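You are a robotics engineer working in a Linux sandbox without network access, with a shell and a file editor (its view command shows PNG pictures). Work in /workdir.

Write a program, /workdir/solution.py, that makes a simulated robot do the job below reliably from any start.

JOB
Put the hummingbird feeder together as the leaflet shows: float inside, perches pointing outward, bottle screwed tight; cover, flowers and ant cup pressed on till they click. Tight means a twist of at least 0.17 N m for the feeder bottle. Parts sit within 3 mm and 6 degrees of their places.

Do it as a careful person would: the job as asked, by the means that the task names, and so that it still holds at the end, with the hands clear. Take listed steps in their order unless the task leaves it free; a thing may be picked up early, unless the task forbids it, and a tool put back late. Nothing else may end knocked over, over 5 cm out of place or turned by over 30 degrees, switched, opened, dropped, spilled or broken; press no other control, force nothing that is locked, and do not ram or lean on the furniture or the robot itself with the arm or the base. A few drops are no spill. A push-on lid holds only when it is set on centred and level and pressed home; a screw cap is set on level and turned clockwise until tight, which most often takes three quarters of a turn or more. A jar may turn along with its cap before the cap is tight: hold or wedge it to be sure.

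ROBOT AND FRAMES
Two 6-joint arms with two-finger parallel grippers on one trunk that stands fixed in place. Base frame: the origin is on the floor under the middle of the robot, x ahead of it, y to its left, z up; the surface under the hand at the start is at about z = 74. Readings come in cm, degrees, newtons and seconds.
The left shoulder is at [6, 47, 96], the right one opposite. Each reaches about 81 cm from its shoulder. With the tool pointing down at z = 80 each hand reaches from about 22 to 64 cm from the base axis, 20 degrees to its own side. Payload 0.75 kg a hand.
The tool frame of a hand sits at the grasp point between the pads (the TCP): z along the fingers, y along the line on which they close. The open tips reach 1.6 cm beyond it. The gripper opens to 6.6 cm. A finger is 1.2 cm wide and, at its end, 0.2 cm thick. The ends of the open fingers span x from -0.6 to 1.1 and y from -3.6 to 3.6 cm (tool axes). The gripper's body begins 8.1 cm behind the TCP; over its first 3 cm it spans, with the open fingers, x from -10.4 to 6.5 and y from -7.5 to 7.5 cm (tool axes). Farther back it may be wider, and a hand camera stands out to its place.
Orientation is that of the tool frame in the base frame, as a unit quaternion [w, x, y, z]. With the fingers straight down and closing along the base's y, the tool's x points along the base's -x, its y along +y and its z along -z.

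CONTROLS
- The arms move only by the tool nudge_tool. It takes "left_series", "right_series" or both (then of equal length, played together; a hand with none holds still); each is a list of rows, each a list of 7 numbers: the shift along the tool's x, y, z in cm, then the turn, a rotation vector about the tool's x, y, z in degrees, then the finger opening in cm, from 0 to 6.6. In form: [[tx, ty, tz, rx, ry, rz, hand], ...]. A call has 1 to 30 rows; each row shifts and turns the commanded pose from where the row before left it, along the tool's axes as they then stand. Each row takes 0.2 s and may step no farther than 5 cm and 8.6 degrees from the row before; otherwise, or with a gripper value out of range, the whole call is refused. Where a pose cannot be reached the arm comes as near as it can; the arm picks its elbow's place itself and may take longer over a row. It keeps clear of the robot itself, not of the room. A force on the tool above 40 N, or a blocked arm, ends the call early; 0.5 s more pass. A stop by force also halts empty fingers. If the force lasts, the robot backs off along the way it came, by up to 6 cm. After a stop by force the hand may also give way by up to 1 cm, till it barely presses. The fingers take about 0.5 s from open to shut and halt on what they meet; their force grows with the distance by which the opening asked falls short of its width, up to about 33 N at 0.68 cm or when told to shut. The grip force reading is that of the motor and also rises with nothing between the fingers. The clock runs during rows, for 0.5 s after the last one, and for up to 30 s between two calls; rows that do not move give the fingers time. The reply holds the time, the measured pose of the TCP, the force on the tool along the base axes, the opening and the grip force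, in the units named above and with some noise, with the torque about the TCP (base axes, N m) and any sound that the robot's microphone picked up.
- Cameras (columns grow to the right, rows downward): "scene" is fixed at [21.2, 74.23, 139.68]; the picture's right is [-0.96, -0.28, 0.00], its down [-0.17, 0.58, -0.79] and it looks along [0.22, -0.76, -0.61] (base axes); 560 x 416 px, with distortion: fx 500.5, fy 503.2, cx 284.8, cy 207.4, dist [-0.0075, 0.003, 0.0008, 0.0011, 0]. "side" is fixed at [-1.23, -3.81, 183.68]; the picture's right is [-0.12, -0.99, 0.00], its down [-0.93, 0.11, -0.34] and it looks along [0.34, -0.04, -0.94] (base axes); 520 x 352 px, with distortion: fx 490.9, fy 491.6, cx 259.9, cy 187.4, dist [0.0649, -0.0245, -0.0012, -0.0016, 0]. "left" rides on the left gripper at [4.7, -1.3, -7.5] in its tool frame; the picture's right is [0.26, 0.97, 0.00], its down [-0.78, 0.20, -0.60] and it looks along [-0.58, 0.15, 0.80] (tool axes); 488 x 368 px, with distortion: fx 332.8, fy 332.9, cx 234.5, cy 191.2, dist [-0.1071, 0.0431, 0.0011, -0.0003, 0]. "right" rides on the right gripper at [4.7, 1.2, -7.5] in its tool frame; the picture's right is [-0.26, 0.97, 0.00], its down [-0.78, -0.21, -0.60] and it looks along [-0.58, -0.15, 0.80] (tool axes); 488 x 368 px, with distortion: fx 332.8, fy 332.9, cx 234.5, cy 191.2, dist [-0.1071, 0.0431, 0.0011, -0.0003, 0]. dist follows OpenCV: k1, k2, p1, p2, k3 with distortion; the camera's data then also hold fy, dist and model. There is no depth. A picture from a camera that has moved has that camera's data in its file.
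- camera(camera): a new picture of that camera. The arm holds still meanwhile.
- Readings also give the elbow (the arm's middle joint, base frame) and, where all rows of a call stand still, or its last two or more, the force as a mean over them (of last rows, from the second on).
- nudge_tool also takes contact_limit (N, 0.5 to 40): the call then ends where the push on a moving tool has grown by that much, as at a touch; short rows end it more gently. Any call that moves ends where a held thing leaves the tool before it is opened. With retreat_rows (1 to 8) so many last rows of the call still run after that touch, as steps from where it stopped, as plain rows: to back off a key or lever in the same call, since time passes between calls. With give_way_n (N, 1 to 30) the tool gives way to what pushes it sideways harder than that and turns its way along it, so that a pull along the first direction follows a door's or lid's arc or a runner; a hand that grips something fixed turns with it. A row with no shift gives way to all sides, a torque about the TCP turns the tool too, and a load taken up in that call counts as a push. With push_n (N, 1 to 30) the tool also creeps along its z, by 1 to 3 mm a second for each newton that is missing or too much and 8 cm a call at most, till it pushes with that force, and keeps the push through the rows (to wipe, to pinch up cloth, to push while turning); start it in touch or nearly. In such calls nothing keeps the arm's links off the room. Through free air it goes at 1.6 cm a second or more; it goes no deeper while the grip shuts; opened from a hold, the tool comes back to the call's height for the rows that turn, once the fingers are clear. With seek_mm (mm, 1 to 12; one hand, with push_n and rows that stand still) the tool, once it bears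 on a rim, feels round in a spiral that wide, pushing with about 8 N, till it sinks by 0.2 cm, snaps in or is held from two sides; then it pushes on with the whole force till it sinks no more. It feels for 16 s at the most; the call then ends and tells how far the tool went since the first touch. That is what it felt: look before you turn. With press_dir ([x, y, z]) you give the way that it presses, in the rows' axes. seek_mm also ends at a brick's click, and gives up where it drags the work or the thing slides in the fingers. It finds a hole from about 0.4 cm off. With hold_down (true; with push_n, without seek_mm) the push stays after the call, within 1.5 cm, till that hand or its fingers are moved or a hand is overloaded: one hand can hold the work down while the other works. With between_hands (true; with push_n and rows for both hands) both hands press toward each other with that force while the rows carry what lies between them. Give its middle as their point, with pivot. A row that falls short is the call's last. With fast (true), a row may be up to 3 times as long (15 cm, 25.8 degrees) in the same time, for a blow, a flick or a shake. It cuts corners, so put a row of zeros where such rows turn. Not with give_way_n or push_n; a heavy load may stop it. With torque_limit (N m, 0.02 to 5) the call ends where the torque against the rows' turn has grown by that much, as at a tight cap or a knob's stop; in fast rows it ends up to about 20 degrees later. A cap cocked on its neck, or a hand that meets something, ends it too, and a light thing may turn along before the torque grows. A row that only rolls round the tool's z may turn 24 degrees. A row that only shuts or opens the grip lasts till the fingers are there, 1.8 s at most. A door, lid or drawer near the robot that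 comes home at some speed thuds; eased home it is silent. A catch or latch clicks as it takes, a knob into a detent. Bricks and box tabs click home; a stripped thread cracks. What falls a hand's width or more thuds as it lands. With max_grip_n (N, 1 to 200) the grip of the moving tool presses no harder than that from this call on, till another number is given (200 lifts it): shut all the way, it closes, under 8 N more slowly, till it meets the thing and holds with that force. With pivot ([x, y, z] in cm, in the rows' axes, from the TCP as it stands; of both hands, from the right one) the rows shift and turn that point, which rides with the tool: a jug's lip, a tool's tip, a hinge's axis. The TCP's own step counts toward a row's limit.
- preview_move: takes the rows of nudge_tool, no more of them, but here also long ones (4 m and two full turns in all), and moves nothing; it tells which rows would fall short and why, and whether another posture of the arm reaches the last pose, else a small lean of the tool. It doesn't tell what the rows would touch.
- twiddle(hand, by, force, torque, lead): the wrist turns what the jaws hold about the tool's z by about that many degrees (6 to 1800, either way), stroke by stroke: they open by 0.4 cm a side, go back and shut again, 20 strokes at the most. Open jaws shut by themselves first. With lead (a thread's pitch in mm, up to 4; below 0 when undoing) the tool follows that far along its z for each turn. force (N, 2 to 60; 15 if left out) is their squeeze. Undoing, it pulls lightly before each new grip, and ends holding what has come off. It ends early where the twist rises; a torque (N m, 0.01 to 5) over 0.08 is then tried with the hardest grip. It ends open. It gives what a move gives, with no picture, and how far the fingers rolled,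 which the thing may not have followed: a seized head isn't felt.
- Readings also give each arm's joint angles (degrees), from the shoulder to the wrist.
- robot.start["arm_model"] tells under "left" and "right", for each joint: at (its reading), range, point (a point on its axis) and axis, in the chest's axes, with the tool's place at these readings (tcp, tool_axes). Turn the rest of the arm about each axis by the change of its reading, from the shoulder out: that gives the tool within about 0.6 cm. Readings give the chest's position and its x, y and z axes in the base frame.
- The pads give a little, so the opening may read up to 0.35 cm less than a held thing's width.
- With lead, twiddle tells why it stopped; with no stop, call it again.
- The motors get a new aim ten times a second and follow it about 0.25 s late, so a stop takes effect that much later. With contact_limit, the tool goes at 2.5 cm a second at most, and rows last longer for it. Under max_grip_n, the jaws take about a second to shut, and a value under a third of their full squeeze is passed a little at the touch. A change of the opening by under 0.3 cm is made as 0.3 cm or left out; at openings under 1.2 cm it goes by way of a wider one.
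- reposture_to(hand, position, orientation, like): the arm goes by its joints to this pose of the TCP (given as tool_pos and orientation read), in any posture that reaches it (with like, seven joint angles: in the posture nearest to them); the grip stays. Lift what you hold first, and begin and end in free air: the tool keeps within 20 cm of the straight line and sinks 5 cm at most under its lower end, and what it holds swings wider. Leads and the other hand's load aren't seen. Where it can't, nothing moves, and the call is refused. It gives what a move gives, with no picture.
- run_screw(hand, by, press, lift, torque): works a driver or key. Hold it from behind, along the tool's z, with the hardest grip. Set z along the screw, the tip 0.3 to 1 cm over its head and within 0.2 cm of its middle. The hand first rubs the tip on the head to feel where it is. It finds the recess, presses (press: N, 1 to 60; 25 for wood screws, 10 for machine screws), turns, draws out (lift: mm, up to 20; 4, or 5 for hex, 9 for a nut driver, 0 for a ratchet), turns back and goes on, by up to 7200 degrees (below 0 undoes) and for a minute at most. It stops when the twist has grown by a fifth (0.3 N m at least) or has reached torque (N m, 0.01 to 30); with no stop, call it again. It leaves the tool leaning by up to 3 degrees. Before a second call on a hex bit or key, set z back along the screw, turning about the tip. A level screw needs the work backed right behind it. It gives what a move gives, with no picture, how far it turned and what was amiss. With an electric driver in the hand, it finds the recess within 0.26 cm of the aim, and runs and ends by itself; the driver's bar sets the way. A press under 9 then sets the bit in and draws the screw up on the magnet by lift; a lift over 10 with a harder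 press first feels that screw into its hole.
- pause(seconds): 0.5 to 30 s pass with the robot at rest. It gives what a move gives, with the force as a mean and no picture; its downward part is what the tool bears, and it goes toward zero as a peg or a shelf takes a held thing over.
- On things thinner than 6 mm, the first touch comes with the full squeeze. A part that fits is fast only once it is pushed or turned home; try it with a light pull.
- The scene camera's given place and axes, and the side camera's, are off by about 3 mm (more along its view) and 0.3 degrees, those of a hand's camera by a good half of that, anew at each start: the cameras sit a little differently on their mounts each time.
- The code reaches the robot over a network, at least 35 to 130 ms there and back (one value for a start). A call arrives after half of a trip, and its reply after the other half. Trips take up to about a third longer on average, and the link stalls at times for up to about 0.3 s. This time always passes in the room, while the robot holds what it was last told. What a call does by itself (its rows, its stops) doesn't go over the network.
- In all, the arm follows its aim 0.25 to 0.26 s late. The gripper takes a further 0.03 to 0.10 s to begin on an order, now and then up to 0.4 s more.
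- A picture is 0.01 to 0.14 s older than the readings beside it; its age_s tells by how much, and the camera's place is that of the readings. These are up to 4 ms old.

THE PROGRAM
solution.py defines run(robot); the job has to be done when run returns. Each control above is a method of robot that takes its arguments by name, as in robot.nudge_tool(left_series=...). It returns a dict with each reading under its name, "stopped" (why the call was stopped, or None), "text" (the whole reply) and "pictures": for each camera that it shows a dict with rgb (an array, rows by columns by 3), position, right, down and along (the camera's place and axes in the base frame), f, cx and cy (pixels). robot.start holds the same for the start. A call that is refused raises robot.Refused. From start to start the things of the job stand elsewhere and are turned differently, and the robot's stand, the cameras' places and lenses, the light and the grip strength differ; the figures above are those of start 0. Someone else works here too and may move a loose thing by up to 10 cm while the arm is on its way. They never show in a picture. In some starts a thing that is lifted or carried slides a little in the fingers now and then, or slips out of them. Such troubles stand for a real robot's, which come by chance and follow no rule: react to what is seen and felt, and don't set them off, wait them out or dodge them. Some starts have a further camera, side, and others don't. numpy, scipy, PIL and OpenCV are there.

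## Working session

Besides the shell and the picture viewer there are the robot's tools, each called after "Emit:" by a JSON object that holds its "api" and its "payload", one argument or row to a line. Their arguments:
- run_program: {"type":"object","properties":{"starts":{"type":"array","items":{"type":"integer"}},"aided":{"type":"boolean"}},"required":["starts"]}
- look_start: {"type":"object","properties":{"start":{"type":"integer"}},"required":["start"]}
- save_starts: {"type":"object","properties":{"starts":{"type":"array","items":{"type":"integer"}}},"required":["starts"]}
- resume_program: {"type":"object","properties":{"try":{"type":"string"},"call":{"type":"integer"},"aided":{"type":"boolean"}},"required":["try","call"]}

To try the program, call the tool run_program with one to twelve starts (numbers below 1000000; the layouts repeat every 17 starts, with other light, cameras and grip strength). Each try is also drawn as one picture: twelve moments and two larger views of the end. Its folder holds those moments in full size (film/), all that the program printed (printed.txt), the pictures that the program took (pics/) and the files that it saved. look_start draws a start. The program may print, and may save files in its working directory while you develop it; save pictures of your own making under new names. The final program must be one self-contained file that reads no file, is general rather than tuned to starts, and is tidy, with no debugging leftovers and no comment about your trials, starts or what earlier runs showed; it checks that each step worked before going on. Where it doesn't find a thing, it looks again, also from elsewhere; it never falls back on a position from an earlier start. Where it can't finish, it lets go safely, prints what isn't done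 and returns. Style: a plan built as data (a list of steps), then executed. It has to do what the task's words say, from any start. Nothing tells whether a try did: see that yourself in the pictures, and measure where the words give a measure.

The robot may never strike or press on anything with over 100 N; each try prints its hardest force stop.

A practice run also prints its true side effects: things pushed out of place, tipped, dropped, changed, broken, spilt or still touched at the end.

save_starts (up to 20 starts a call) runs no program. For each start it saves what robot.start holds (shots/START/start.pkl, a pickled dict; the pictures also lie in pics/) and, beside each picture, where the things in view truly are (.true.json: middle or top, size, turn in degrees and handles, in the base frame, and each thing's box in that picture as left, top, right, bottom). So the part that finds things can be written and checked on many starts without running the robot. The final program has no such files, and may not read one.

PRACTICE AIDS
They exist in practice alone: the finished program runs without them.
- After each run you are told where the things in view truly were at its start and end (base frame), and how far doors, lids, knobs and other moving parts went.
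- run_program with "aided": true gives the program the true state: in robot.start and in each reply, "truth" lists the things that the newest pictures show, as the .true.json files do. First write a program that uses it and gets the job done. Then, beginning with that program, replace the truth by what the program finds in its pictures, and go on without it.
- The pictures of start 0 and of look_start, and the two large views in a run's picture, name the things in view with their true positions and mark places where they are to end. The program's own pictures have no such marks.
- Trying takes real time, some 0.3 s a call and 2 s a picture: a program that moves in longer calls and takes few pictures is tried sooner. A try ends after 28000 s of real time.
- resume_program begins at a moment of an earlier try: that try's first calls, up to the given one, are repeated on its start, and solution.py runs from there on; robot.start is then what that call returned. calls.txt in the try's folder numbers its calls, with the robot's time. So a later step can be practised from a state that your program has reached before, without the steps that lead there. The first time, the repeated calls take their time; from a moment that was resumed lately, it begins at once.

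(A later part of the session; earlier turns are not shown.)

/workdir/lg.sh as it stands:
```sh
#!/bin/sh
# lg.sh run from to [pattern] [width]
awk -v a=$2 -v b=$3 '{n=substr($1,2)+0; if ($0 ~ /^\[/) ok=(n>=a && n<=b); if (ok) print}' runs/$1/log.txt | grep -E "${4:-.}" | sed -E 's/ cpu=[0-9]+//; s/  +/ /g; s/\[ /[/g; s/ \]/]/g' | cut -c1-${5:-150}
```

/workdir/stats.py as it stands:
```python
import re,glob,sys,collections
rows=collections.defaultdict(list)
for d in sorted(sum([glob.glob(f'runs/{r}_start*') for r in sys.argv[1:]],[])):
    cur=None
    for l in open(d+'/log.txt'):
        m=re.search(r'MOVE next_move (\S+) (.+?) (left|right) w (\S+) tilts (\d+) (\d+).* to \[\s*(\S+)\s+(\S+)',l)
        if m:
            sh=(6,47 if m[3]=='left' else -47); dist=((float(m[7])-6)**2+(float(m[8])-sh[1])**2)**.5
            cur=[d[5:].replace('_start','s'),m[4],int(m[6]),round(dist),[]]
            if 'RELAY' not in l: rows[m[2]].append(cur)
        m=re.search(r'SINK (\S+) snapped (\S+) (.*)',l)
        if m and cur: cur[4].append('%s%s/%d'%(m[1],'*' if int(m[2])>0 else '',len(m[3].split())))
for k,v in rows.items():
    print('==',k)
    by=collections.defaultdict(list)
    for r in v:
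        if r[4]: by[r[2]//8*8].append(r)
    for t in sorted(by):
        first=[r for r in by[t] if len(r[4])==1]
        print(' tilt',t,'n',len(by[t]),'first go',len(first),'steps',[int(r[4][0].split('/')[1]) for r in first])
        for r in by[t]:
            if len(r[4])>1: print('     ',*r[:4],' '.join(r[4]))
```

Emit:
{"api": "run_program", "payload": {
  "starts": [131,132,133,134,135,136,137,138,139,140,122,124],
  "aided": true
}}

```text
start 131: the program ran to its end; ended at 985 s after 737 calls; force stops 0; side effects: none; picture: runs/036_start131/film.png
truly, at the start (base frame, cm): feeder base middle [50.4, 1.0, 75.3], turned 21.0 degrees; feeder float middle [37.9, 20.1, 74.9], turned -156.0 degrees; feeder perch middle [36.0, -3.9, 74.5], turned 97.0 degrees; feeder perch middle [75.8, -27.9, 74.5], turned -8.0 degrees; feeder perch middle [37.0, -40.4, 74.5], turned -144.0 degrees; feeder perch middle [37.2, -15.3, 74.5], turned 7.0 degrees; feeder cover middle [43.8, 41.5, 75.5], turned 44.0 degrees; feeder flower middle [51.4, 27.9, 75.2], turned 165.0 degrees; feeder flower middle [54.7, 16.9, 75.2], turned -77.0 degrees; feeder flower middle [60.5, 41.6, 75.2], turned 127.0 degrees; feeder flower middle [52.9, 21.6, 75.2], turned -24.0 degrees; feeder bottle middle [49.5, -42.4, 76.6], turned 159.0 degrees; ant cup middle [53.1, -29.4, 75.9], turned 95.0 degrees; perch block middle [43.5, -23.0, 74.9], turned -90.0 degrees; bottle block middle [57.5, -16.0, 74.9], turned -90.0 degrees; flower block middle [58.5, 29.0, 74.8], turned -90.0 degrees
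truly, at the end (base frame, cm): feeder base middle [39.9, 8.3, 75.3], turned 57.0 degrees; feeder float middle [39.9, 8.2, 75.3], turned -177.0 degrees; feeder perch middle [35.2, 0.8, 75.8], turned -122.0 degrees; feeder perch middle [47.4, 3.5, 75.8], turned -33.0 degrees; feeder perch middle [32.4, 13.1, 75.8], turned 147.0 degrees; feeder perch middle [44.8, 15.8, 75.8], turned 57.0 degrees; feeder cover middle [39.9, 8.3, 77.5], turned 147.0 degrees; feeder flower middle [36.3, 10.6, 77.5], turned -159.0 degrees; feeder flower middle [42.2, 11.8, 77.5], turned -140.0 degrees; feeder flower middle [43.5, 5.8, 77.5], turned -124.0 degrees; feeder flower middle [37.6, 4.6, 77.5], turned -52.0 degrees; feeder bottle middle [39.9, 8.3, 83.5], turned 9.0 degrees; ant cup middle [39.9, 8.3, 90.8], turned -99.0 degrees; perch block middle [43.5, -23.0, 74.9], turned -90.0 degrees
done

start 132: the program ran to its end; ended at 945 s after 704 calls; force stops 0; side effects: none; picture: runs/036_start132/film.png
truly, at the start (base frame, cm): feeder base middle [29.9, 0.7, 75.3], turned 114.0 degrees; feeder float middle [45.3, 10.7, 74.9], turned -96.0 degrees; feeder perch middle [40.7, -38.8, 74.5], turned 24.0 degrees; feeder perch middle [22.5, -24.1, 74.5], turned -88.0 degrees; feeder perch middle [23.0, -36.9, 74.5], turned 3.0 degrees; feeder perch middle [43.7, -30.2, 74.5], turned 171.0 degrees; feeder cover middle [32.9, 24.1, 75.5], turned 172.0 degrees; feeder flower middle [27.1, 45.8, 75.2], turned -110.0 degrees; feeder flower middle [21.9, 21.3, 75.2], turned 124.0 degrees; feeder flower middle [41.2, 41.8, 75.2], turned 88.0 degrees; feeder flower middle [46.1, 5.0, 75.2], turned 46.0 degrees; feeder bottle middle [46.4, -4.7, 76.6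], turned -152.0 degrees; ant cup middle [62.2, -26.1, 75.9], turned 89.0 degrees; flower block middle [43.5, 29.0, 74.8], turned -90.0 degrees; feeder leaflet middle [61.9, 4.0, 87.3], turned -90.0 degrees; perch block middle [28.5, -23.0, 74.9], turned -90.0 degrees
truly, at the end (base frame, cm): feeder base middle [48.7, -47.8, 75.3], turned -34.0 degrees; feeder float middle [48.7, -47.8, 75.3], turned 125.0 degrees; feeder perch middle [53.7, -40.4, 75.8], turned 56.0 degrees; feeder perch middle [43.7, -55.1, 75.8], turned -125.0 degrees; feeder perch middle [56.0, -52.7, 75.8], turned -34.0 degrees; feeder perch middle [41.3, -42.8, 75.8], turned 146.0 degrees; feeder cover middle [48.7, -47.8, 77.5], turned 57.0 degrees; feeder flower middle [52.2, -50.2, 77.5], turned -157.0 degrees; feeder flower middle [45.1, -45.3, 77.5], turned 74.0 degrees; feeder flower middle [46.4, -51.3, 77.5], turned 57.0 degrees; feeder flower middle [51.1, -44.2, 77.5], turned -70.0 degrees; feeder bottle middle [48.7, -47.8, 83.5], turned -85.0 degrees; ant cup middle [48.7, -47.8, 90.8], turned -4.0 degrees; flower block middle [43.5, 29.0, 74.8], turned -90.0 degrees; perch block middle [28.5, -23.0, 74.9], turned -90.0 degrees
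done

start 133: the program ran to its end; ended at 943 s after 729 calls; force stops 0; side effects: none; picture: runs/036_start133/film.png
truly, at the start (base frame, cm): feeder base middle [38.1, 4.7, 75.3], turned 4.0 degrees; feeder float middle [38.4, 20.0, 74.9], turned 52.0 degrees; feeder perch middle [51.8, -22.3, 74.5], turned 165.0 degrees; feeder perch middle [30.8, -38.3, 74.5], turned -131.0 degrees; feeder perch middle [51.0, -30.1, 74.5], turned -54.0 degrees; feeder perch middle [43.7, -23.4, 74.5], turned -105.0 degrees; feeder cover middle [29.1, 33.4, 75.5], turned 53.0 degrees; feeder flower middle [30.2, 46.7, 75.2], turned 158.0 degrees; feeder flower middle [24.1, 9.3, 75.2], turned 73.0 degrees; feeder flower middle [44.9, 19.3, 75.2], turned 53.0 degrees; feeder flower middle [55.8, 46.3, 75.2], turned 178.0 degrees; feeder bottle middle [41.1, -11.0, 80.3], turned -83.0 degrees; ant cup middle [36.5, -23.9, 75.9], turned -102.0 degrees; bottle block middle [41.1, -11.0, 74.9], turned -83.0 degrees; perch block middle [28.5, -18.0, 74.9], turned -90.0 degrees; feeder leaflet middle [61.9, 9.0, 87.3], turned -90.0 degrees
truly, at the end (base frame, cm): feeder base middle [38.7, 4.3, 75.3], turned -6.0 degrees; feeder float middle [38.6, 4.3, 75.3], turned -164.0 degrees; feeder perch middle [37.8, -4.6, 75.8], turned -96.0 degrees; feeder perch middle [39.5, 13.2, 75.8], turned 85.0 degrees; feeder perch middle [47.5, 3.5, 75.8], turned -5.0 degrees; feeder perch middle [29.8, 5.2, 75.8], turned 175.0 degrees; feeder cover middle [38.7, 4.3, 77.5], turned 85.0 degrees; feeder flower middle [34.3, 4.8, 77.5], turned 121.0 degrees; feeder flower middle [39.1, 8.6, 77.5], turned -24.0 degrees; feeder flower middle [38.3, 0.0, 77.5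], turned -59.0 degrees; feeder flower middle [43.0, 3.8, 77.5], turned -75.0 degrees; feeder bottle middle [38.7, 4.3, 83.5], turned -124.0 degrees; ant cup middle [38.7, 4.3, 90.8], turned 171.0 degrees; flower block middle [43.5, 34.0, 74.8], turned -90.0 degrees
done

start 134: the program ran to its end; ended at 1080 s after 838 calls; force stops 0; side effects: none; picture: runs/036_start134/film.png
truly, at the start (base frame, cm): feeder base middle [40.0, 9.9, 75.3], turned -92.0 degrees; feeder float middle [55.0, 37.5, 74.9], turned 56.0 degrees; feeder perch middle [25.6, 10.2, 74.5], turned -161.0 degrees; feeder perch middle [23.3, -38.2, 74.5], turned -147.0 degrees; feeder perch middle [28.3, -30.5, 74.5], turned 90.0 degrees; feeder perch middle [21.7, -26.1, 74.5], turned -3.0 degrees; feeder cover middle [32.9, 48.1, 75.5], turned -95.0 degrees; feeder flower middle [49.3, 43.9, 75.2], turned -26.0 degrees; feeder flower middle [33.5, 36.7, 75.2], turned 129.0 degrees; feeder flower middle [48.7, 30.7, 75.2], turned 123.0 degrees; feeder flower middle [29.0, 32.4, 75.2], turned 91.0 degrees; feeder bottle middle [25.9, 22.7, 76.6], turned -98.0 degrees; ant cup middle [52.6, -19.4, 75.9], turned 58.0 degrees; flower block middle [43.5, 34.0, 74.8], turned -90.0 degrees; perch block middle [28.5, -18.0, 74.9], turned -90.0 degrees; bottle block middle [42.5, -11.0, 74.9], turned -90.0 degrees
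truly, at the end (base frame, cm): feeder base middle [47.4, -34.3, 75.3], turned -176.0 degrees; feeder float middle [47.5, -34.3, 75.3], turned -107.0 degrees; feeder perch middle [48.1, -43.2, 75.8], turned -85.0 degrees; feeder perch middle [46.8, -25.5, 75.8], turned 94.0 degrees; feeder perch middle [56.3, -33.6, 75.8], turned 4.0 degrees; feeder perch middle [38.5, -35.0, 75.8], turned -176.0 degrees; feeder cover middle [47.4, -34.3, 77.5], turned -175.0 degrees; feeder flower middle [47.7, -38.7, 77.5], turned -139.0 degrees; feeder flower middle [51.8, -33.9, 77.5], turned 41.0 degrees; feeder flower middle [43.1, -34.7, 77.5], turned 167.0 degrees; feeder flower middle [47.1, -30.1, 77.5], turned -12.0 degrees; feeder bottle middle [47.4, -34.3, 83.5], turned -127.0 degrees; ant cup middle [47.4, -34.3, 90.8], turned 29.0 degrees; flower block middle [43.5, 34.0, 74.8], turned -90.0 degrees
done

start 135: the program ran to its end; ended at 935 s after 672 calls; force stops 0; side effects: none; picture: runs/036_start135/film.png
truly, at the start (base frame, cm): feeder base middle [29.7, 13.5, 75.3], turned 13.0 degrees; feeder float middle [21.9, 28.3, 74.9], turned 21.0 degrees; feeder perch middle [34.2, -2.6, 75.1], turned 177.0 degrees; feeder perch middle [52.1, -23.1, 74.5], turned 10.0 degrees; feeder perch middle [21.7, -7.2, 74.5], turned -25.0 degrees; feeder perch middle [56.6, -12.1, 74.5], turned -144.0 degrees; feeder cover middle [28.5, 42.0, 75.5], turned -90.0 degrees; feeder flower middle [30.3, 52.0, 75.2], turned 146.0 degrees; feeder flower middle [33.4, 32.6, 75.2], turned -161.0 degrees; feeder flower middle [35.4, 27.6, 75.2], turned -12.0 degrees; feeder flower middle [44.5, 27.4, 75.2], turned 68.0 degrees; feeder bottle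 middle [27.8, -32.8, 76.6], turned 59.0 degrees; ant cup middle [40.6, -16.4, 75.9], turned -3.0 degrees; feeder leaflet middle [59.5, 19.7, 87.3], turned -88.0 degrees; flower block middle [43.5, 39.0, 74.8], turned -90.0 degrees; perch block middle [28.5, -13.0, 74.9], turned -90.0 degrees
truly, at the end (base frame, cm): feeder base middle [47.5, -36.9, 75.3], turned 26.0 degrees; feeder float middle [47.5, -36.8, 75.3], turned 48.0 degrees; feeder perch middle [55.5, -32.9, 75.8], turned 27.0 degrees; feeder perch middle [39.6, -40.9, 75.8], turned -153.0 degrees; feeder perch middle [51.5, -44.8, 75.8], turned -64.0 degrees; feeder perch middle [43.6, -28.9, 75.8], turned 116.0 degrees; feeder cover middle [47.5, -36.9, 77.5], turned 26.0 degrees; feeder flower middle [43.7, -38.8, 77.5], turned -29.0 degrees; feeder flower middle [51.4, -34.9, 77.5], turned 81.0 degrees; feeder flower middle [45.7, -33.1, 77.5], turned -64.0 degrees; feeder flower middle [49.5, -40.8, 77.5], turned -29.0 degrees; feeder bottle middle [47.5, -36.9, 83.5], turned -9.0 degrees; ant cup middle [47.5, -36.9, 90.8], turned -93.0 degrees; flower block middle [43.5, 39.0, 74.8], turned -90.0 degrees
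done

start 136: the program ran to its end; ended at 938 s after 705 calls; force stops 0; side effects: none; picture: runs/036_start136/film.png
truly, at the start (base frame, cm): feeder base middle [45.8, -6.9, 75.3], turned -83.0 degrees; feeder float middle [41.9, 9.2, 74.9], turned 128.0 degrees; feeder perch middle [31.2, -39.0, 74.5], turned -101.0 degrees; feeder perch middle [37.9, -20.2, 74.5], turned 6.0 degrees; feeder perch middle [50.9, -55.8, 74.5], turned -142.0 degrees; feeder perch middle [32.6, -3.4, 74.5], turned 55.0 degrees; feeder cover middle [41.9, 23.2, 75.5], turned 104.0 degrees; feeder flower middle [48.9, 35.3, 75.2], turned 138.0 degrees; feeder flower middle [59.0, 25.7, 75.2], turned 126.0 degrees; feeder flower middle [30.3, 4.8, 75.2], turned 102.0 degrees; feeder flower middle [33.2, 12.2, 75.2], turned -74.0 degrees; feeder bottle middle [54.4, -22.3, 80.3], turned -103.0 degrees; ant cup middle [56.1, -32.6, 75.9], turned 24.0 degrees; perch block middle [38.5, -33.0, 74.9], turned -90.0 degrees; bottle block middle [54.4, -22.3, 74.9], turned -103.0 degrees; flower block middle [53.5, 19.0, 74.8], turned -90.0 degrees
truly, at the end (base frame, cm): feeder base middle [35.8, 9.4, 75.3], turned -39.0 degrees; feeder float middle [35.8, 9.4, 75.3], turned -133.0 degrees; feeder perch middle [42.7, 3.8, 75.8], turned -39.0 degrees; feeder perch middle [28.9, 15.0, 75.8], turned 141.0 degrees; feeder perch middle [30.2, 2.5, 75.8], turned -129.0 degrees; feeder perch middle [41.4, 16.4, 75.8], turned 51.0 degrees; feeder cover middle [35.8, 9.4, 77.5], turned -131.0 degrees; feeder flower middle [38.7, 12.7, 77.5], turned 67.0 degrees; feeder flower middle [32.7, 12.2, 77.5], turned -5.0 degrees; feeder flower middle [32.9, 6.1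, 77.5], turned -131.0 degrees; feeder flower middle [39.0, 6.6, 77.5], turned 85.0 degrees; feeder bottle middle [35.8, 9.4, 83.5], turned -115.0 degrees; ant cup middle [35.8, 9.4, 90.8], turned -8.0 degrees; perch block middle [38.5, -33.0, 74.9], turned -90.0 degrees
done

start 137: the program ran to its end; ended at 827 s after 594 calls; force stops 0; side effects: none; picture: runs/036_start137/film.png
truly, at the start (base frame, cm): feeder base middle [44.1, 11.1, 75.3], turned -143.0 degrees; feeder float middle [28.2, 27.6, 74.9], turned 3.0 degrees; feeder perch middle [39.3, -3.4, 74.5], turned 109.0 degrees; feeder perch middle [31.0, -28.9, 74.5], turned -120.0 degrees; feeder perch middle [37.9, -27.2, 74.5], turned 90.0 degrees; feeder perch middle [26.7, -7.1, 74.5], turned 126.0 degrees; feeder cover middle [35.6, 40.7, 75.5], turned 52.0 degrees; feeder flower middle [49.1, 27.0, 75.2], turned 31.0 degrees; feeder flower middle [59.2, 45.8, 75.2], turned -112.0 degrees; feeder flower middle [38.0, 27.4, 75.2], turned 26.0 degrees; feeder flower middle [41.2, 53.0, 75.2], turned -92.0 degrees; feeder bottle middle [54.2, -16.3, 76.6], turned 53.0 degrees; ant cup middle [41.9, -13.6, 75.9], turned -2.0 degrees; flower block middle [48.5, 39.0, 74.8], turned -90.0 degrees; perch block middle [33.5, -13.0, 74.9], turned -90.0 degrees; feeder leaflet middle [66.9, 14.0, 87.3], turned -90.0 degrees
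truly, at the end (base frame, cm): feeder base middle [31.7, 7.8, 75.3], turned 60.0 degrees; feeder float middle [31.7, 7.8, 75.3], turned 100.0 degrees; feeder perch middle [36.2, 15.5, 75.8], turned 60.0 degrees; feeder perch middle [39.4, 3.3, 75.8], turned -30.0 degrees; feeder perch middle [27.2, 0.1, 75.8], turned -120.0 degrees; feeder perch middle [24.1, 12.3, 75.8], turned 150.0 degrees; feeder cover middle [31.7, 7.8, 77.5], turned -121.0 degrees; feeder flower middle [29.6, 4.2, 77.5], turned 79.0 degrees; feeder flower middle [35.4, 5.6, 77.5], turned -157.0 degrees; feeder flower middle [33.8, 11.5, 77.5], turned 168.0 degrees; feeder flower middle [28.1, 9.9, 77.5], turned -30.0 degrees; feeder bottle middle [31.7, 7.8, 83.5], turned 27.0 degrees; ant cup middle [31.7, 7.8, 90.8], turned 179.0 degrees; flower block middle [48.5, 39.0, 74.8], turned -90.0 degrees
done

start 138: the program ran to its end; ended at 859 s after 673 calls; force stops 0; side effects: none; picture: runs/036_start138/film.png
truly, at the start (base frame, cm): feeder base middle [37.4, 5.3, 75.3], turned -41.0 degrees; feeder float middle [26.9, 22.0, 74.9], turned 103.0 degrees; feeder perch middle [40.2, -13.2, 74.5], turned 153.0 degrees; feeder perch middle [26.5, -42.9, 74.5], turned -131.0 degrees; feeder perch middle [25.3, -23.2, 74.5], turned -164.0 degrees; feeder perch middle [25.5, -16.7, 74.5], turned -143.0 degrees; feeder cover middle [35.4, 36.1, 75.5], turned 20.0 degrees; feeder flower middle [59.1, 37.5, 75.2], turned -178.0 degrees; feeder flower middle [57.1, 33.1, 75.2], turned 2.0 degrees; feeder flower middle [37.0, 49.0, 75.2], turned -70.0 degrees; feeder flower middle [37.4, 22.8, 75.2], turned 157.0 degrees; feeder bottle middle [56.5, -25.8,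 76.6], turned 93.0 degrees; ant cup middle [42.2, -25.0, 75.9], turned -108.0 degrees; perch block middle [33.5, -23.0, 74.9], turned -90.0 degrees; bottle block middle [47.5, -16.0, 74.9], turned -90.0 degrees; flower block middle [48.5, 29.0, 74.8], turned -90.0 degrees
truly, at the end (base frame, cm): feeder base middle [30.9, 0.1, 75.3], turned -90.0 degrees; feeder float middle [30.8, 0.2, 75.3], turned 106.0 degrees; feeder perch middle [30.8, -8.8, 75.8], turned -91.0 degrees; feeder perch middle [31.0, 9.1, 75.8], turned 90.0 degrees; feeder perch middle [39.8, 0.0, 75.8], turned -1.0 degrees; feeder perch middle [21.9, 0.3, 75.8], turned 179.0 degrees; feeder cover middle [30.9, 0.1, 77.5], turned 0.0 degrees; feeder flower middle [30.8, 4.5, 77.5], turned 144.0 degrees; feeder flower middle [35.2, 0.2, 77.5], turned 106.0 degrees; feeder flower middle [30.9, -4.2, 77.5], turned -18.0 degrees; feeder flower middle [26.6, 0.2, 77.5], turned 53.0 degrees; feeder bottle middle [30.9, 0.1, 83.5], turned 36.0 degrees; ant cup middle [30.9, 0.1, 90.8], turned -133.0 degrees; perch block middle [33.5, -23.0, 74.9], turned -90.0 degrees; flower block middle [48.5, 29.0, 74.8], turned -90.0 degrees
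done

start 139: the program ran to its end; ended at 866 s after 640 calls; force stops 0; side effects: none; picture: runs/036_start139/film.png
truly, at the start (base frame, cm): feeder base middle [27.8, 12.6, 75.3], turned 1.0 degrees; feeder float middle [29.3, 37.2, 74.9], turned 129.0 degrees; feeder perch middle [21.7, -19.2, 74.5], turned -53.0 degrees; feeder perch middle [55.5, -17.0, 74.5], turned -7.0 degrees; feeder perch middle [46.9, -27.9, 74.5], turned -38.0 degrees; feeder perch middle [39.5, -28.6, 74.5], turned -76.0 degrees; feeder cover middle [28.5, 48.8, 75.5], turned 169.0 degrees; feeder flower middle [45.6, 24.6, 75.2], turned -152.0 degrees; feeder flower middle [37.1, 34.9, 75.2], turned -82.0 degrees; feeder flower middle [22.1, 24.1, 75.2], turned 88.0 degrees; feeder flower middle [36.0, 24.7, 75.2], turned 11.0 degrees; feeder bottle middle [42.1, -7.7, 80.3], turned -118.0 degrees; ant cup middle [44.5, -17.7, 75.9], turned 115.0 degrees; perch block middle [28.5, -13.0, 74.9], turned -90.0 degrees; bottle block middle [42.1, -7.7, 74.9], turned -118.0 degrees; flower block middle [43.5, 39.0, 74.8], turned -90.0 degrees
truly, at the end (base frame, cm): feeder base middle [32.4, 10.2, 75.3], turned -122.0 degrees; feeder float middle [32.4, 10.3, 75.3], turned 7.0 degrees; feeder perch middle [39.9, 5.5, 75.8], turned -33.0 degrees; feeder perch middle [37.1, 17.8, 75.8], turned 58.0 degrees; feeder perch middle [24.7, 14.9, 75.8], turned 148.0 degrees; feeder perch middle [27.6, 2.6, 75.8], turned -121.0 degrees; feeder cover middle [32.4, 10.2, 77.5], turned 58.0 degrees; feeder flower middle [30.2, 6.5, 77.5], turned -49.0 degrees; feeder flower middle [28.7, 12.6, 77.5], turned 77.0 degrees; feeder flower middle [34.5, 13.9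, 77.5], turned 166.0 degrees; feeder flower middle [36.0, 8.0, 77.5], turned 149.0 degrees; feeder bottle middle [32.4, 10.2, 83.5], turned -57.0 degrees; ant cup middle [32.4, 10.2, 90.8], turned -25.0 degrees; flower block middle [43.5, 39.0, 74.8], turned -90.0 degrees
done

start 140: the program ran to its end; ended at 968 s after 706 calls; force stops 0; side effects: none; picture: runs/036_start140/film.png
truly, at the start (base frame, cm): feeder base middle [43.7, -3.5, 75.3], turned 88.0 degrees; feeder float middle [49.0, 10.8, 74.9], turned -24.0 degrees; feeder perch middle [27.0, 6.6, 74.5], turned -105.0 degrees; feeder perch middle [40.4, -45.3, 74.5], turned 2.0 degrees; feeder perch middle [28.8, -11.8, 74.5], turned 159.0 degrees; feeder perch middle [24.8, -20.8, 74.5], turned 104.0 degrees; feeder cover middle [33.2, 29.7, 75.5], turned -89.0 degrees; feeder flower middle [35.9, 19.2, 75.2], turned 115.0 degrees; feeder flower middle [48.3, 43.5, 75.2], turned 45.0 degrees; feeder flower middle [54.2, 28.2, 75.2], turned -95.0 degrees; feeder flower middle [53.8, 18.9, 75.2], turned -3.0 degrees; feeder bottle middle [43.6, -19.0, 80.3], turned -65.0 degrees; ant cup middle [41.2, -33.1, 75.9], turned 3.0 degrees; bottle block middle [43.6, -19.0, 74.9], turned -65.0 degrees; perch block middle [33.5, -28.0, 74.9], turned -90.0 degrees; flower block middle [48.5, 24.0, 74.8], turned -90.0 degrees
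truly, at the end (base frame, cm): feeder base middle [38.3, 4.1, 75.3], turned -5.0 degrees; feeder float middle [38.3, 4.2, 75.3], turned -117.0 degrees; feeder perch middle [39.1, 13.0, 75.8], turned 85.0 degrees; feeder perch middle [37.5, -4.8, 75.8], turned -95.0 degrees; feeder perch middle [29.4, 4.9, 75.8], turned 175.0 degrees; feeder perch middle [47.2, 3.4, 75.8], turned -5.0 degrees; feeder cover middle [38.3, 4.1, 77.5], turned -95.0 degrees; feeder flower middle [38.8, 8.4, 77.5], turned -4.0 degrees; feeder flower middle [42.7, 3.8, 77.5], turned 31.0 degrees; feeder flower middle [38.0, -0.1, 77.5], turned 49.0 degrees; feeder flower middle [34.1, 4.4, 77.5], turned -76.0 degrees; feeder bottle middle [38.3, 4.1, 83.5], turned -132.0 degrees; ant cup middle [38.3, 4.1, 90.8], turned -110.0 degrees; perch block middle [33.5, -28.0, 74.9], turned -90.0 degrees
done

start 122: the program ran to its end; ended at 981 s after 727 calls; force stops 0; side effects: none; picture: runs/036_start122/film.png
truly, at the start (base frame, cm): feeder base middle [27.8, 12.6, 75.3], turned 1.0 degrees; feeder float middle [29.3, 37.2, 74.9], turned 129.0 degrees; feeder perch middle [21.7, -19.2, 74.5], turned -53.0 degrees; feeder perch middle [55.5, -17.0, 74.5], turned -7.0 degrees; feeder perch middle [46.9, -27.9, 74.5], turned -38.0 degrees; feeder perch middle [39.5, -28.6, 74.5], turned -76.0 degrees; feeder cover middle [28.5, 48.8, 75.5], turned 169.0 degrees; feeder flower middle [45.6, 24.6, 75.2], turned -152.0 degrees; feeder flower middle [37.1, 34.9, 75.2], turned -82.0 degrees; feeder flower middle [22.1, 24.1, 75.2], turned 88.0 degrees; feeder flower middle [36.0, 24.7, 75.2], turned 11.0 degrees; feeder bottle middle [42.1, -7.7, 80.3],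 turned -118.0 degrees; ant cup middle [44.5, -17.7, 75.9], turned 115.0 degrees; perch block middle [28.5, -13.0, 74.9], turned -90.0 degrees; flower block middle [43.5, 39.0, 74.8], turned -90.0 degrees; bottle block middle [42.1, -7.7, 74.9], turned -118.0 degrees
truly, at the end (base frame, cm): feeder base middle [31.0, 10.8, 75.3], turned -130.0 degrees; feeder float middle [31.0, 10.9, 75.3], turned 0.0 degrees; feeder perch middle [24.2, 16.6, 75.8], turned 140.0 degrees; feeder perch middle [37.8, 5.0, 75.8], turned -41.0 degrees; feeder perch middle [36.8, 17.7, 75.8], turned 50.0 degrees; feeder perch middle [25.3, 4.0, 75.8], turned -131.0 degrees; feeder cover middle [31.0, 10.8, 77.5], turned 49.0 degrees; feeder flower middle [28.2, 7.5, 77.5], turned -76.0 degrees; feeder flower middle [27.7, 13.7, 77.5], turned 174.0 degrees; feeder flower middle [33.8, 14.1, 77.5], turned 139.0 degrees; feeder flower middle [34.2, 8.0, 77.5], turned -149.0 degrees; feeder bottle middle [31.0, 10.8, 83.5], turned 59.0 degrees; ant cup middle [31.0, 10.8, 90.8], turned 8.0 degrees; flower block middle [43.5, 39.0, 74.8], turned -90.0 degrees
done

start 124: the program ran to its end; ended at 1100 s after 818 calls; force stops 0; side effects: none; picture: runs/036_start124/film.png
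truly, at the start (base frame, cm): feeder base middle [52.9, 8.3, 75.3], turned -172.0 degrees; feeder float middle [41.6, 22.5, 74.9], turned -140.0 degrees; feeder perch middle [64.0, -17.1, 74.5], turned 114.0 degrees; feeder perch middle [57.1, -21.2, 74.5], turned 124.0 degrees; feeder perch middle [38.3, 0.5, 74.5], turned 70.0 degrees; feeder perch middle [47.6, -35.5, 74.5], turned -55.0 degrees; feeder cover middle [44.6, 41.2, 75.5], turned 76.0 degrees; feeder flower middle [35.1, 12.9, 75.2], turned 157.0 degrees; feeder flower middle [59.1, 22.1, 75.2], turned -22.0 degrees; feeder flower middle [63.9, 41.1, 75.2], turned 82.0 degrees; feeder flower middle [49.4, 25.3, 75.2], turned 13.0 degrees; feeder bottle middle [58.4, -9.1, 80.3], turned -84.0 degrees; ant cup middle [57.8, -34.9, 75.9], turned -175.0 degrees; flower block middle [58.5, 34.0, 74.8], turned -90.0 degrees; perch block middle [43.5, -18.0, 74.9], turned -90.0 degrees; feeder leaflet middle [75.3, 10.6, 87.3], turned -90.0 degrees
truly, at the end (base frame, cm): feeder base middle [52.3, 55.0, 75.3], turned -178.0 degrees; feeder float middle [52.3, 55.0, 75.3], turned 123.0 degrees; feeder perch middle [61.2, 55.2, 75.8], turned 1.0 degrees; feeder perch middle [52.5, 46.0, 75.8], turned -88.0 degrees; feeder perch middle [52.1, 63.9, 75.8], turned 92.0 degrees; feeder perch middle [43.4, 54.7, 75.8], turned -178.0 degrees; feeder cover middle [52.3, 55.0, 77.5], turned -88.0 degrees; feeder flower middle [48.0, 54.7, 77.5], turned -88.0 degrees; feeder flower middle [56.7, 55.2, 77.5], turned 39.0 degrees; feeder flower middle [52.4, 50.7, 77.5], turned 164.0 degrees; feeder flower middle [52.1, 59.2, 77.5], turned -106.0 degrees; feeder bottle middle [52.3, 55.0, 83.5], turned -104.0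 degrees; ant cup middle [52.3, 55.0, 90.8], turned 167.0 degrees; flower block middle [58.5, 34.0, 74.8], turned -90.0 degrees
done
```

```bash
cd /workdir; cp -r src scratch/src_036b; grep -H "PRINT" runs/036_*/log.txt | cut -c1-220; python stats.py 036 | tail -20
```

```text
runs/036_start122/log.txt:[674 t=909 cpu=72] PRINT   the right arm has nowhere to look from
runs/036_start124/log.txt:[523 t=689 cpu=54] PRINT   the left arm was stopped: stopped in row 9 (left hand): the held thing left the tool; the commanded pose is now the measured one
runs/036_start131/log.txt:[105 t=158 cpu=13] PRINT   the float does not sit in its place
runs/036_start131/log.txt:[302 t=387 cpu=34] PRINT   the fingers missed the flower
runs/036_start132/log.txt:[511 t=660 cpu=60] PRINT   the bottle has turned in the fingers
runs/036_start135/log.txt:[551 t=749 cpu=60] PRINT   the bottle does not sit in its place
== perch
 tilt 0 n 10 first go 7 steps [9, 11, 12, 11, 8, 10, 12]
      036s122 1.3 5 38 1.49/5 1.50/8 1.50/6 1.53/6 -0.00/14
      036s124 1.3 5 54 1.27/5 1.29/9 1.28/4 -0.24/9
      036s134 1.3 5 42 1.57/5 1.53/7 1.58/7 1.58/7 1.50/9 1.56/5 1.56/4 1.57/5 -0.09/9
 tilt 8 n 38 first go 35 steps [14, 18, 13, 15, 12, 12, 13, 13, 14, 15, 7, 15, 11, 9, 15, 19, 15, 15, 14, 11, 13, 11, 10, 9, 14, 11, 11, 9, 15, 9, 14, 11, 11, 10, 11]
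      036s133 1.3 15 59 1.47/8 0.05/12
      036s134 1.3 15 50 1.55/5 1.49/6 1.56/5 1.57/5 1.55/8 0.03/10
      036s138 1.3 15 47 1.38/6 -0.02/12
== bottle
 tilt 16 n 5 first go 5 steps [7, 9, 9, 5, 8]
 tilt 40 n 2 first go 2 steps [7, 7]
 tilt 48 n 5 first go 4 steps [8, 10, 11, 6]
      036s132 5.2 53 42 1.17/4 1.23/5 0.12/12
== ant cup
 tilt 0 n 4 first go 3 steps [12, 15, 15]
      036s134 4.6 0 43 1.01/5 0.03*/14
 tilt 8 n 7 first go 7 steps [9, 10, 15, 9, 11, 9, 11]
 tilt 16 n 1 first go 0 steps []
      036s136 4.6 23 64 0.98/5 -0.04*/10
```

```bash
cd /workdir && ./lg.sh 036_start131 74 135 "STEP|MOVE|PRINT|SINK|locate|measure|sits|send|grip" 230; ./lg.sh 036_start131 288 310 "STEP|MOVE|PRINT|SINK|locate|measure|sits|send|grip" 230
```

```text
[75 t=129] locate float 0.913266073070375 [-0. -0. 0.02 0.12 0.13 0.2] score 0.91 share 0.88 pts 257 ERR [-0. -0.3 -0.1] tilt 0/0
[77 t=131] grip left 1.46 [-1.6 1.6 1.6] 33.0
[79 t=133] measure_held float 0.69/91 [0.14 -0.15 0.07 -0.16 -0.07 0.05] ERR [0. -0.3 -0.] tilt 1/1
[81 t=136] measure_held float 0.88/121 [-0.21 0.16 0.1 -0.52 -1.53 -0.13] ERR [-0.1 -0.3 0.1] tilt 3/2
[81 t=136] locate base 0.9777014754744486 [-0.02 0.04 0.01 0.1 -0.09 -0.06] score 0.98 share 0.96 pts 151 ERR [-0.1 -0.3 0.] tilt 0/0
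[84 t=138] measure_held float 0.89/123 [-0.04 0. 0.07 -0.36 -0.34 0.03] ERR [-0.2 -0.3 0.1] tilt 0/2
[84 t=138] locate base 0.9904935950988583 [-0.01 -0.01 0.02 -0.09 0.04 -0.09] score 0.99 share 0.99 pts 133 ERR [-0.1 -0.3 0.] tilt 0/0
[99 t=153] SINK 0.19 snapped 0 -0.11,0.09,2.51/-4,4,1 0.02,0.06,2.42/-4,5,1 0.09,-0.02,2.41/2,-1,1 -0.06,0.16,2.05/-1,1,1 -0.05,0.12,1.95/-0,-1,1 -0.06,0.12,1.79/-1,0,1 -0.09,0.15,1.36/1,-1,1 -0.05,0.18,0.78/-0,1,1 -0.11,0.28,0.21
[103 t=156] locate base 0.9868772540848122 [0.16 0.03 -0.03 -0.02 0.11 0.2] score 0.99 share 0.98 pts 153 ERR [-0.1 -0.3 0.] tilt 0/0
[103 t=156] sits float False [0. 0. 0. -0. 0. -0.] share 0.84 pts 125 ERR [-0.1 -0.3 0.] tilt 0/0
[105 t=158] locate base 0.9303891641005043 [0.06 -0.09 -0. 0.1 0.04 0.04] score 0.93 share 0.89 pts 206 ERR [-0.1 -0.4 -0.] tilt 0/0
[105 t=158] sits float False [0. 0. 0. 0. -0. -0.] share 0.92 pts 69 ERR [-0.1 -0.4 -0.] tilt 0/0
[105 t=158] PRINT the float does not sit in its place
[108 t=162] locate float 0.6137938454917151 [0.06 -0. -0.13 0.29 -0.23 -0.04] score 0.61 share 0.80 pts 92 ERR [-0. -0.4 -0.1] tilt 0/0
[110 t=165] locate float 0.588186811547504 [-0.09 0.05 0.1 -0.06 0.83 -0.14] score 0.59 share 0.81 pts 201 ERR [-0.1 -0.3 -0.] tilt 1/0
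[110 t=165] STEP 2 press the cover on
[110 t=165] MOVE next_move 2.0 cover left w 3.9 tilts 22 22 from [43.78 41.27 75.55] up [0. -0. 1.] to [50.51 0.61 76.02] 
[113 t=176] locate cover 0.9274225326134344 [0.06 0.04 0.09 -0.36 -0.11 -0.21] score 0.93 share 0.88 pts 245 ERR [0. -0.2 0.1] tilt 0/0
[116 t=179] locate cover 0.9411673963556173 [-0.01 -0.01 -0. 0.19 -0.02 -0.03] score 0.94 share 0.89 pts 475 ERR [0. -0.2 0.1] tilt 0/0
[118 t=181] grip left 3.92 [0.3 0.1 4.4] 33.0
[120 t=183] measure_held cover 0.81/197 [-0.01 -0.05 0.06 0.65 0.11 0.24] ERR [-0. -0.3 0.1] tilt 1/0
[122 t=188] measure_held cover 0.78/160 [-0.03 0.03 -0.02 -0.1 -0.15 -0.13] ERR [-0.1 -0.3 0.1] tilt 10/10
[122 t=188] locate base 0.9558999577484626 [-0.02 0.03 0.05 -0.04 -0.14 -0.19] score 0.96 share 0.92 pts 110 ERR [-0.1 -0.4 0.1] tilt 0/0
[125 t=191] measure_held cover 0.95/144 [0.03 0.03 0.01 0.01 -0.26 -0.02] ERR [-0.1 -0.3 0.1] tilt 0/0
[125 t=191] locate base 0 [0. 0. -0.05 0.02 0.06 0.] score 0.00 share 0.00 pts 0 ERR [-0.1 -0.4 0.] tilt 0/0
[290 t=372] STEP 7 press flower 4 on
[290 t=372] MOVE next_move 0.6 flower left w 2.48 tilts 7 7 from [60.61 41.25 75.23] up [-0. 0. 1.] to [43.1 5.8 76.26] 
[292 t=378] locate flower 0.9599123137659452 [-0.05 -0.01 -0.01 0.79 0.07 -1.23] score 0.96 share 0.96 pts 91 ERR [0.1 -0.4 0.] tilt 1/0
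[295 t=380] locate flower 0 [0. 0. 0. -0. 0. -0.] score 0.40 share 0.40 pts 88 ERR [7.8 -6.1 0.] tilt 1/180
[295 t=380] locate flower 0.9382875891320384 [-0.02 0.03 0.01 0.7 0.34 -0.25] score 0.94 share 0.92 pts 90 ERR [7.7 -6.1 0.] tilt 2/180
[298 t=383] grip left 0.0 [-2.2 0.4 -0.1] 24.5
[302 t=387] PRINT the fingers missed the flower
[304 t=388] locate flower 0 [0. 0. 0. 0. 0. -0.] score 0.00 share 0.00 pts 0 ERR [7.8 -6.2 0.] tilt 2/180
[306 t=392] locate flower 0.9300591715976332 [-7.7 5.91 2.46 164.26 69.78 0.36] score 0.93 share 1.00 pts 38 ERR [0.1 -0.1 0.] tilt 180/180
[308 t=395] locate flower 0.910591495809279 [0.02 -0.01 0.04 -0.65 -0.66 0.25] score 0.91 share 0.94 pts 112 ERR [0.1 -0.2 0.1] tilt 179/180
[308 t=395] MOVE next_move 18.8 flower left w 1.42 tilts 44 37 from [52.83 47.23 75.27] up [-0. 0.02 -1.] to [53.28 46.83 75.49] RELAY
```

```bash
cd /workdir && ./lg.sh 036_start132 495 540 "STEP|MOVE|PRINT|SINK|locate|measure|sits|send|grip" 200; ./lg.sh 036_start135 525 575 "STEP|MOVE|PRINT|SINK|locate|measure|sits|send|grip" 200
```

```text
[500 t=642] locate bottle 0.8109069271354168 [0.55 0.27 0.2 0.53 0.2 -0.4] score 0.81 share 0.67 pts 173 ERR [-0.4 0.2 0.1] tilt 91/90
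[500 t=642] MOVE next_move 8.3 bottle right w 5.2 tilts 38 52 from [30.52 -1.73 76.73] up [-1. 0. -0.01] to [48.25 -47.8 78.22] 
[502 t=649] locate bottle 0.8616027412434228 [0.03 -0.09 -0.09 -0.91 -0.31 0.1] score 0.86 share 0.78 pts 269 ERR [-0.4 0.2 0.2] tilt 90/90
[505 t=651] locate bottle 0.8832002800666969 [0.01 0. -0. -0.03 -0.23 0.01] score 0.88 share 0.81 pts 540 ERR [-0.4 0.2 0.2] tilt 89/90
[507 t=654] grip right 5.02 [-1.4 -2.4 2.5] 32.7
[509 t=655] measure_held bottle 0.68/212 [0.05 0.17 0.03 0.23 0.25 0.78] ERR [-0.4 0.1 0.2] tilt 90/90
[511 t=660] measure_held bottle 0.20/53 [0. 0. 0. -0. 0. 0.] ERR [-0.5 0.4 0.3] tilt 23/24
[511 t=660] PRINT the bottle has turned in the fingers
[512 t=662] grip right 5.02 [-3.6 -1.2 -0.6] 33.2
[516 t=671] measure_held bottle 0.71/223 [-0.17 0.01 -0.69 3.52 2.21 -1.01] ERR [-0.4 0.2 0.2] tilt 86/85
[522 t=678] locate bottle 0.8424581371009943 [0.04 0.12 0.12 -0.13 0.03 -0.08] score 0.84 share 0.75 pts 228 ERR [-0.6 0.3 0.1] tilt 90/90
[522 t=678] MOVE next_move 8.3 bottle right w 5.2 tilts 38 53 from [44.07 -29.85 76.71] up [-1. 0. -0.] to [48.25 -47.8 78.22] 
[524 t=684] locate bottle 0.8725186148801145 [0.06 -0.04 -0.03 1.28 0.53 0.18] score 0.87 share 0.80 pts 251 ERR [-0.5 0.2 0.2] tilt 89/90
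[527 t=687] locate bottle 0.8711818650329206 [0.01 0.01 -0.04 0.09 0.43 0.1] score 0.87 share 0.79 pts 467 ERR [-0.5 0.2 0.2] tilt 88/90
[529 t=690] grip right 5.02 [-0.3 0.6 5.4] 33.4
[531 t=691] measure_held bottle 0.66/190 [0. -0.02 0.07 -0.5 -0.69 -0.46] ERR [-0.5 0.2 0.2] tilt 89/90
[533 t=698] measure_held bottle 0.44/113 [0. -0.02 -0.01 0.26 0.05 -0.11] ERR [-0.5 0.4 0.2] tilt 14/15
[533 t=698] locate feeder 0 [0. 0. -0.27 -0.06 0.28 0.] score 0.91 share 0.84 pts 36 ERR [-0.4 0.2 0.] tilt 0/0
[535 t=703] locate feeder 0.8955542841758093 [-0.03 0.01 0.25 -0.06 -0.16 0.1] score 0.90 share 0.82 pts 147 ERR [-0.5 0.2 0.2] tilt 0/0
[537 t=707] measure_held bottle 0.31/78 [0. 0. 0. -0. -0. -0.] ERR [-0.6 0.4 0.3] tilt 8/7
[537 t=707] locate feeder 0 [0. 0. -0.25 0.06 0.16 -0.] score 0.88 share 0.77 pts 37 ERR [-0.5 0.2 0.] tilt 0/0
[539 t=711] locate feeder 0.8914324335479611 [0.03 -0.01 0.24 -0.15 -0.07 -0.26] score 0.89 share 0.81 pts 143 ERR [-0.4 0.2 0.2] tilt 0/0
[525 t=718] grip right 5.05 [-2.3 -1.6 1.3] 32.9
[527 t=719] measure_held bottle 0.68/211 [0.07 0.05 0.07 0.07 -0.34 -0.24] ERR [0.4 0.4 0.2] tilt 90/90
[529 t=725] measure_held bottle 0.53/151 [-0. -0.04 0.05 0.28 0.48 -0.11] ERR [0.4 0.3 -0.] tilt 12/12
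[529 t=725] locate feeder 0.8709219341683658 [-0.3 -0.06 -0.12 -0.05 -0.28 -0.06] score 0.87 share 0.75 pts 51 ERR [0.3 0.4 -0.] tilt 0/0
[532 t=729] measure_held bottle 0.60/185 [-0.02 -0.02 -0.04 -0.25 0.3 -0.13] ERR [0.3 0.4 -0.] tilt 1/1
[532 t=729] locate feeder 0 [0. 0. 0.04 0.05 0.07 0.] score 0.00 share 0.00 pts 0 ERR [0.3 0.4 0.] tilt 0/0
[543 t=740] SINK -0.10 snapped 0 -0.08,0.01,1.16/-0,0,-0 -0.05,0.04,0.76/-1,0,1 -0.02,0.03,0.23/-0,-0,1 0.28,0.04,-0.10/-1,0,3 0.23,-0.01,-0.10/2,1,5 0.22,-0.01,-0.11/2,1,3
[547 t=743] locate feeder 0 [0. 0. 0. -0. -0. 0.] score 0.00 share 0.00 pts 0 ERR [0.2 0.4 0.] tilt 0/0
[549 t=747] locate feeder 0.8869919621875668 [0.31 0. 0.02 0.04 -0.01 -0.4] score 0.89 share 0.83 pts 125 ERR [0.5 0.4 0.] tilt 0/0
[549 t=747] sits bottle False [0. 0. 0. 0. -0. -0.] share 0.56 pts 86 ERR [0.5 0.4 0.] tilt 0/0
[551 t=749] locate feeder 0.8904090435112333 [0.04 -0.03 0.03 -0.02 0. 0.23] score 0.89 share 0.83 pts 114 ERR [0.5 0.3 0.] tilt 0/0
[551 t=749] sits bottle False [0. 0. 0. 0. -0. 0.] share 0.58 pts 79 ERR [0.5 0.3 0.] tilt 0/0
[551 t=749] PRINT the bottle does not sit in its place
[553 t=752] locate bottle 0.8090843326687223 [0.01 -0.02 0.04 -0.5 0.02 0.2] score 0.81 share 0.82 pts 89 ERR [0.5 0.4 0.1] tilt 0/0
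[553 t=752] STEP 15 screw the bottle tight
[556 t=761] locate feeder 0.9081023777071029 [0.09 -0.04 -0.01 -0.01 -0.02 0.25] score 0.91 share 0.90 pts 139 ERR [0.6 0.3 0.] tilt 0/0
[560 t=767] locate feeder 0.9892403502281415 [-0.03 0.11 0.03 -0. 0.03 0.35] score 0.99 share 1.00 pts 88 ERR [0.6 0.4 0.1] tilt 0/0
[562 t=770] grip right 5.05 [0.9 0.3 2.7] 32.8
[571 t=789] locate feeder 0.9640435749963132 [-0.05 -0.09 -0.04 -0. -0. -0.01] score 0.96 share 0.96 pts 86 ERR [0.5 0.4 0.] tilt 0/0
[573 t=791] grip right 5.05 [0.9 -0.2 0.3] 32.7
```

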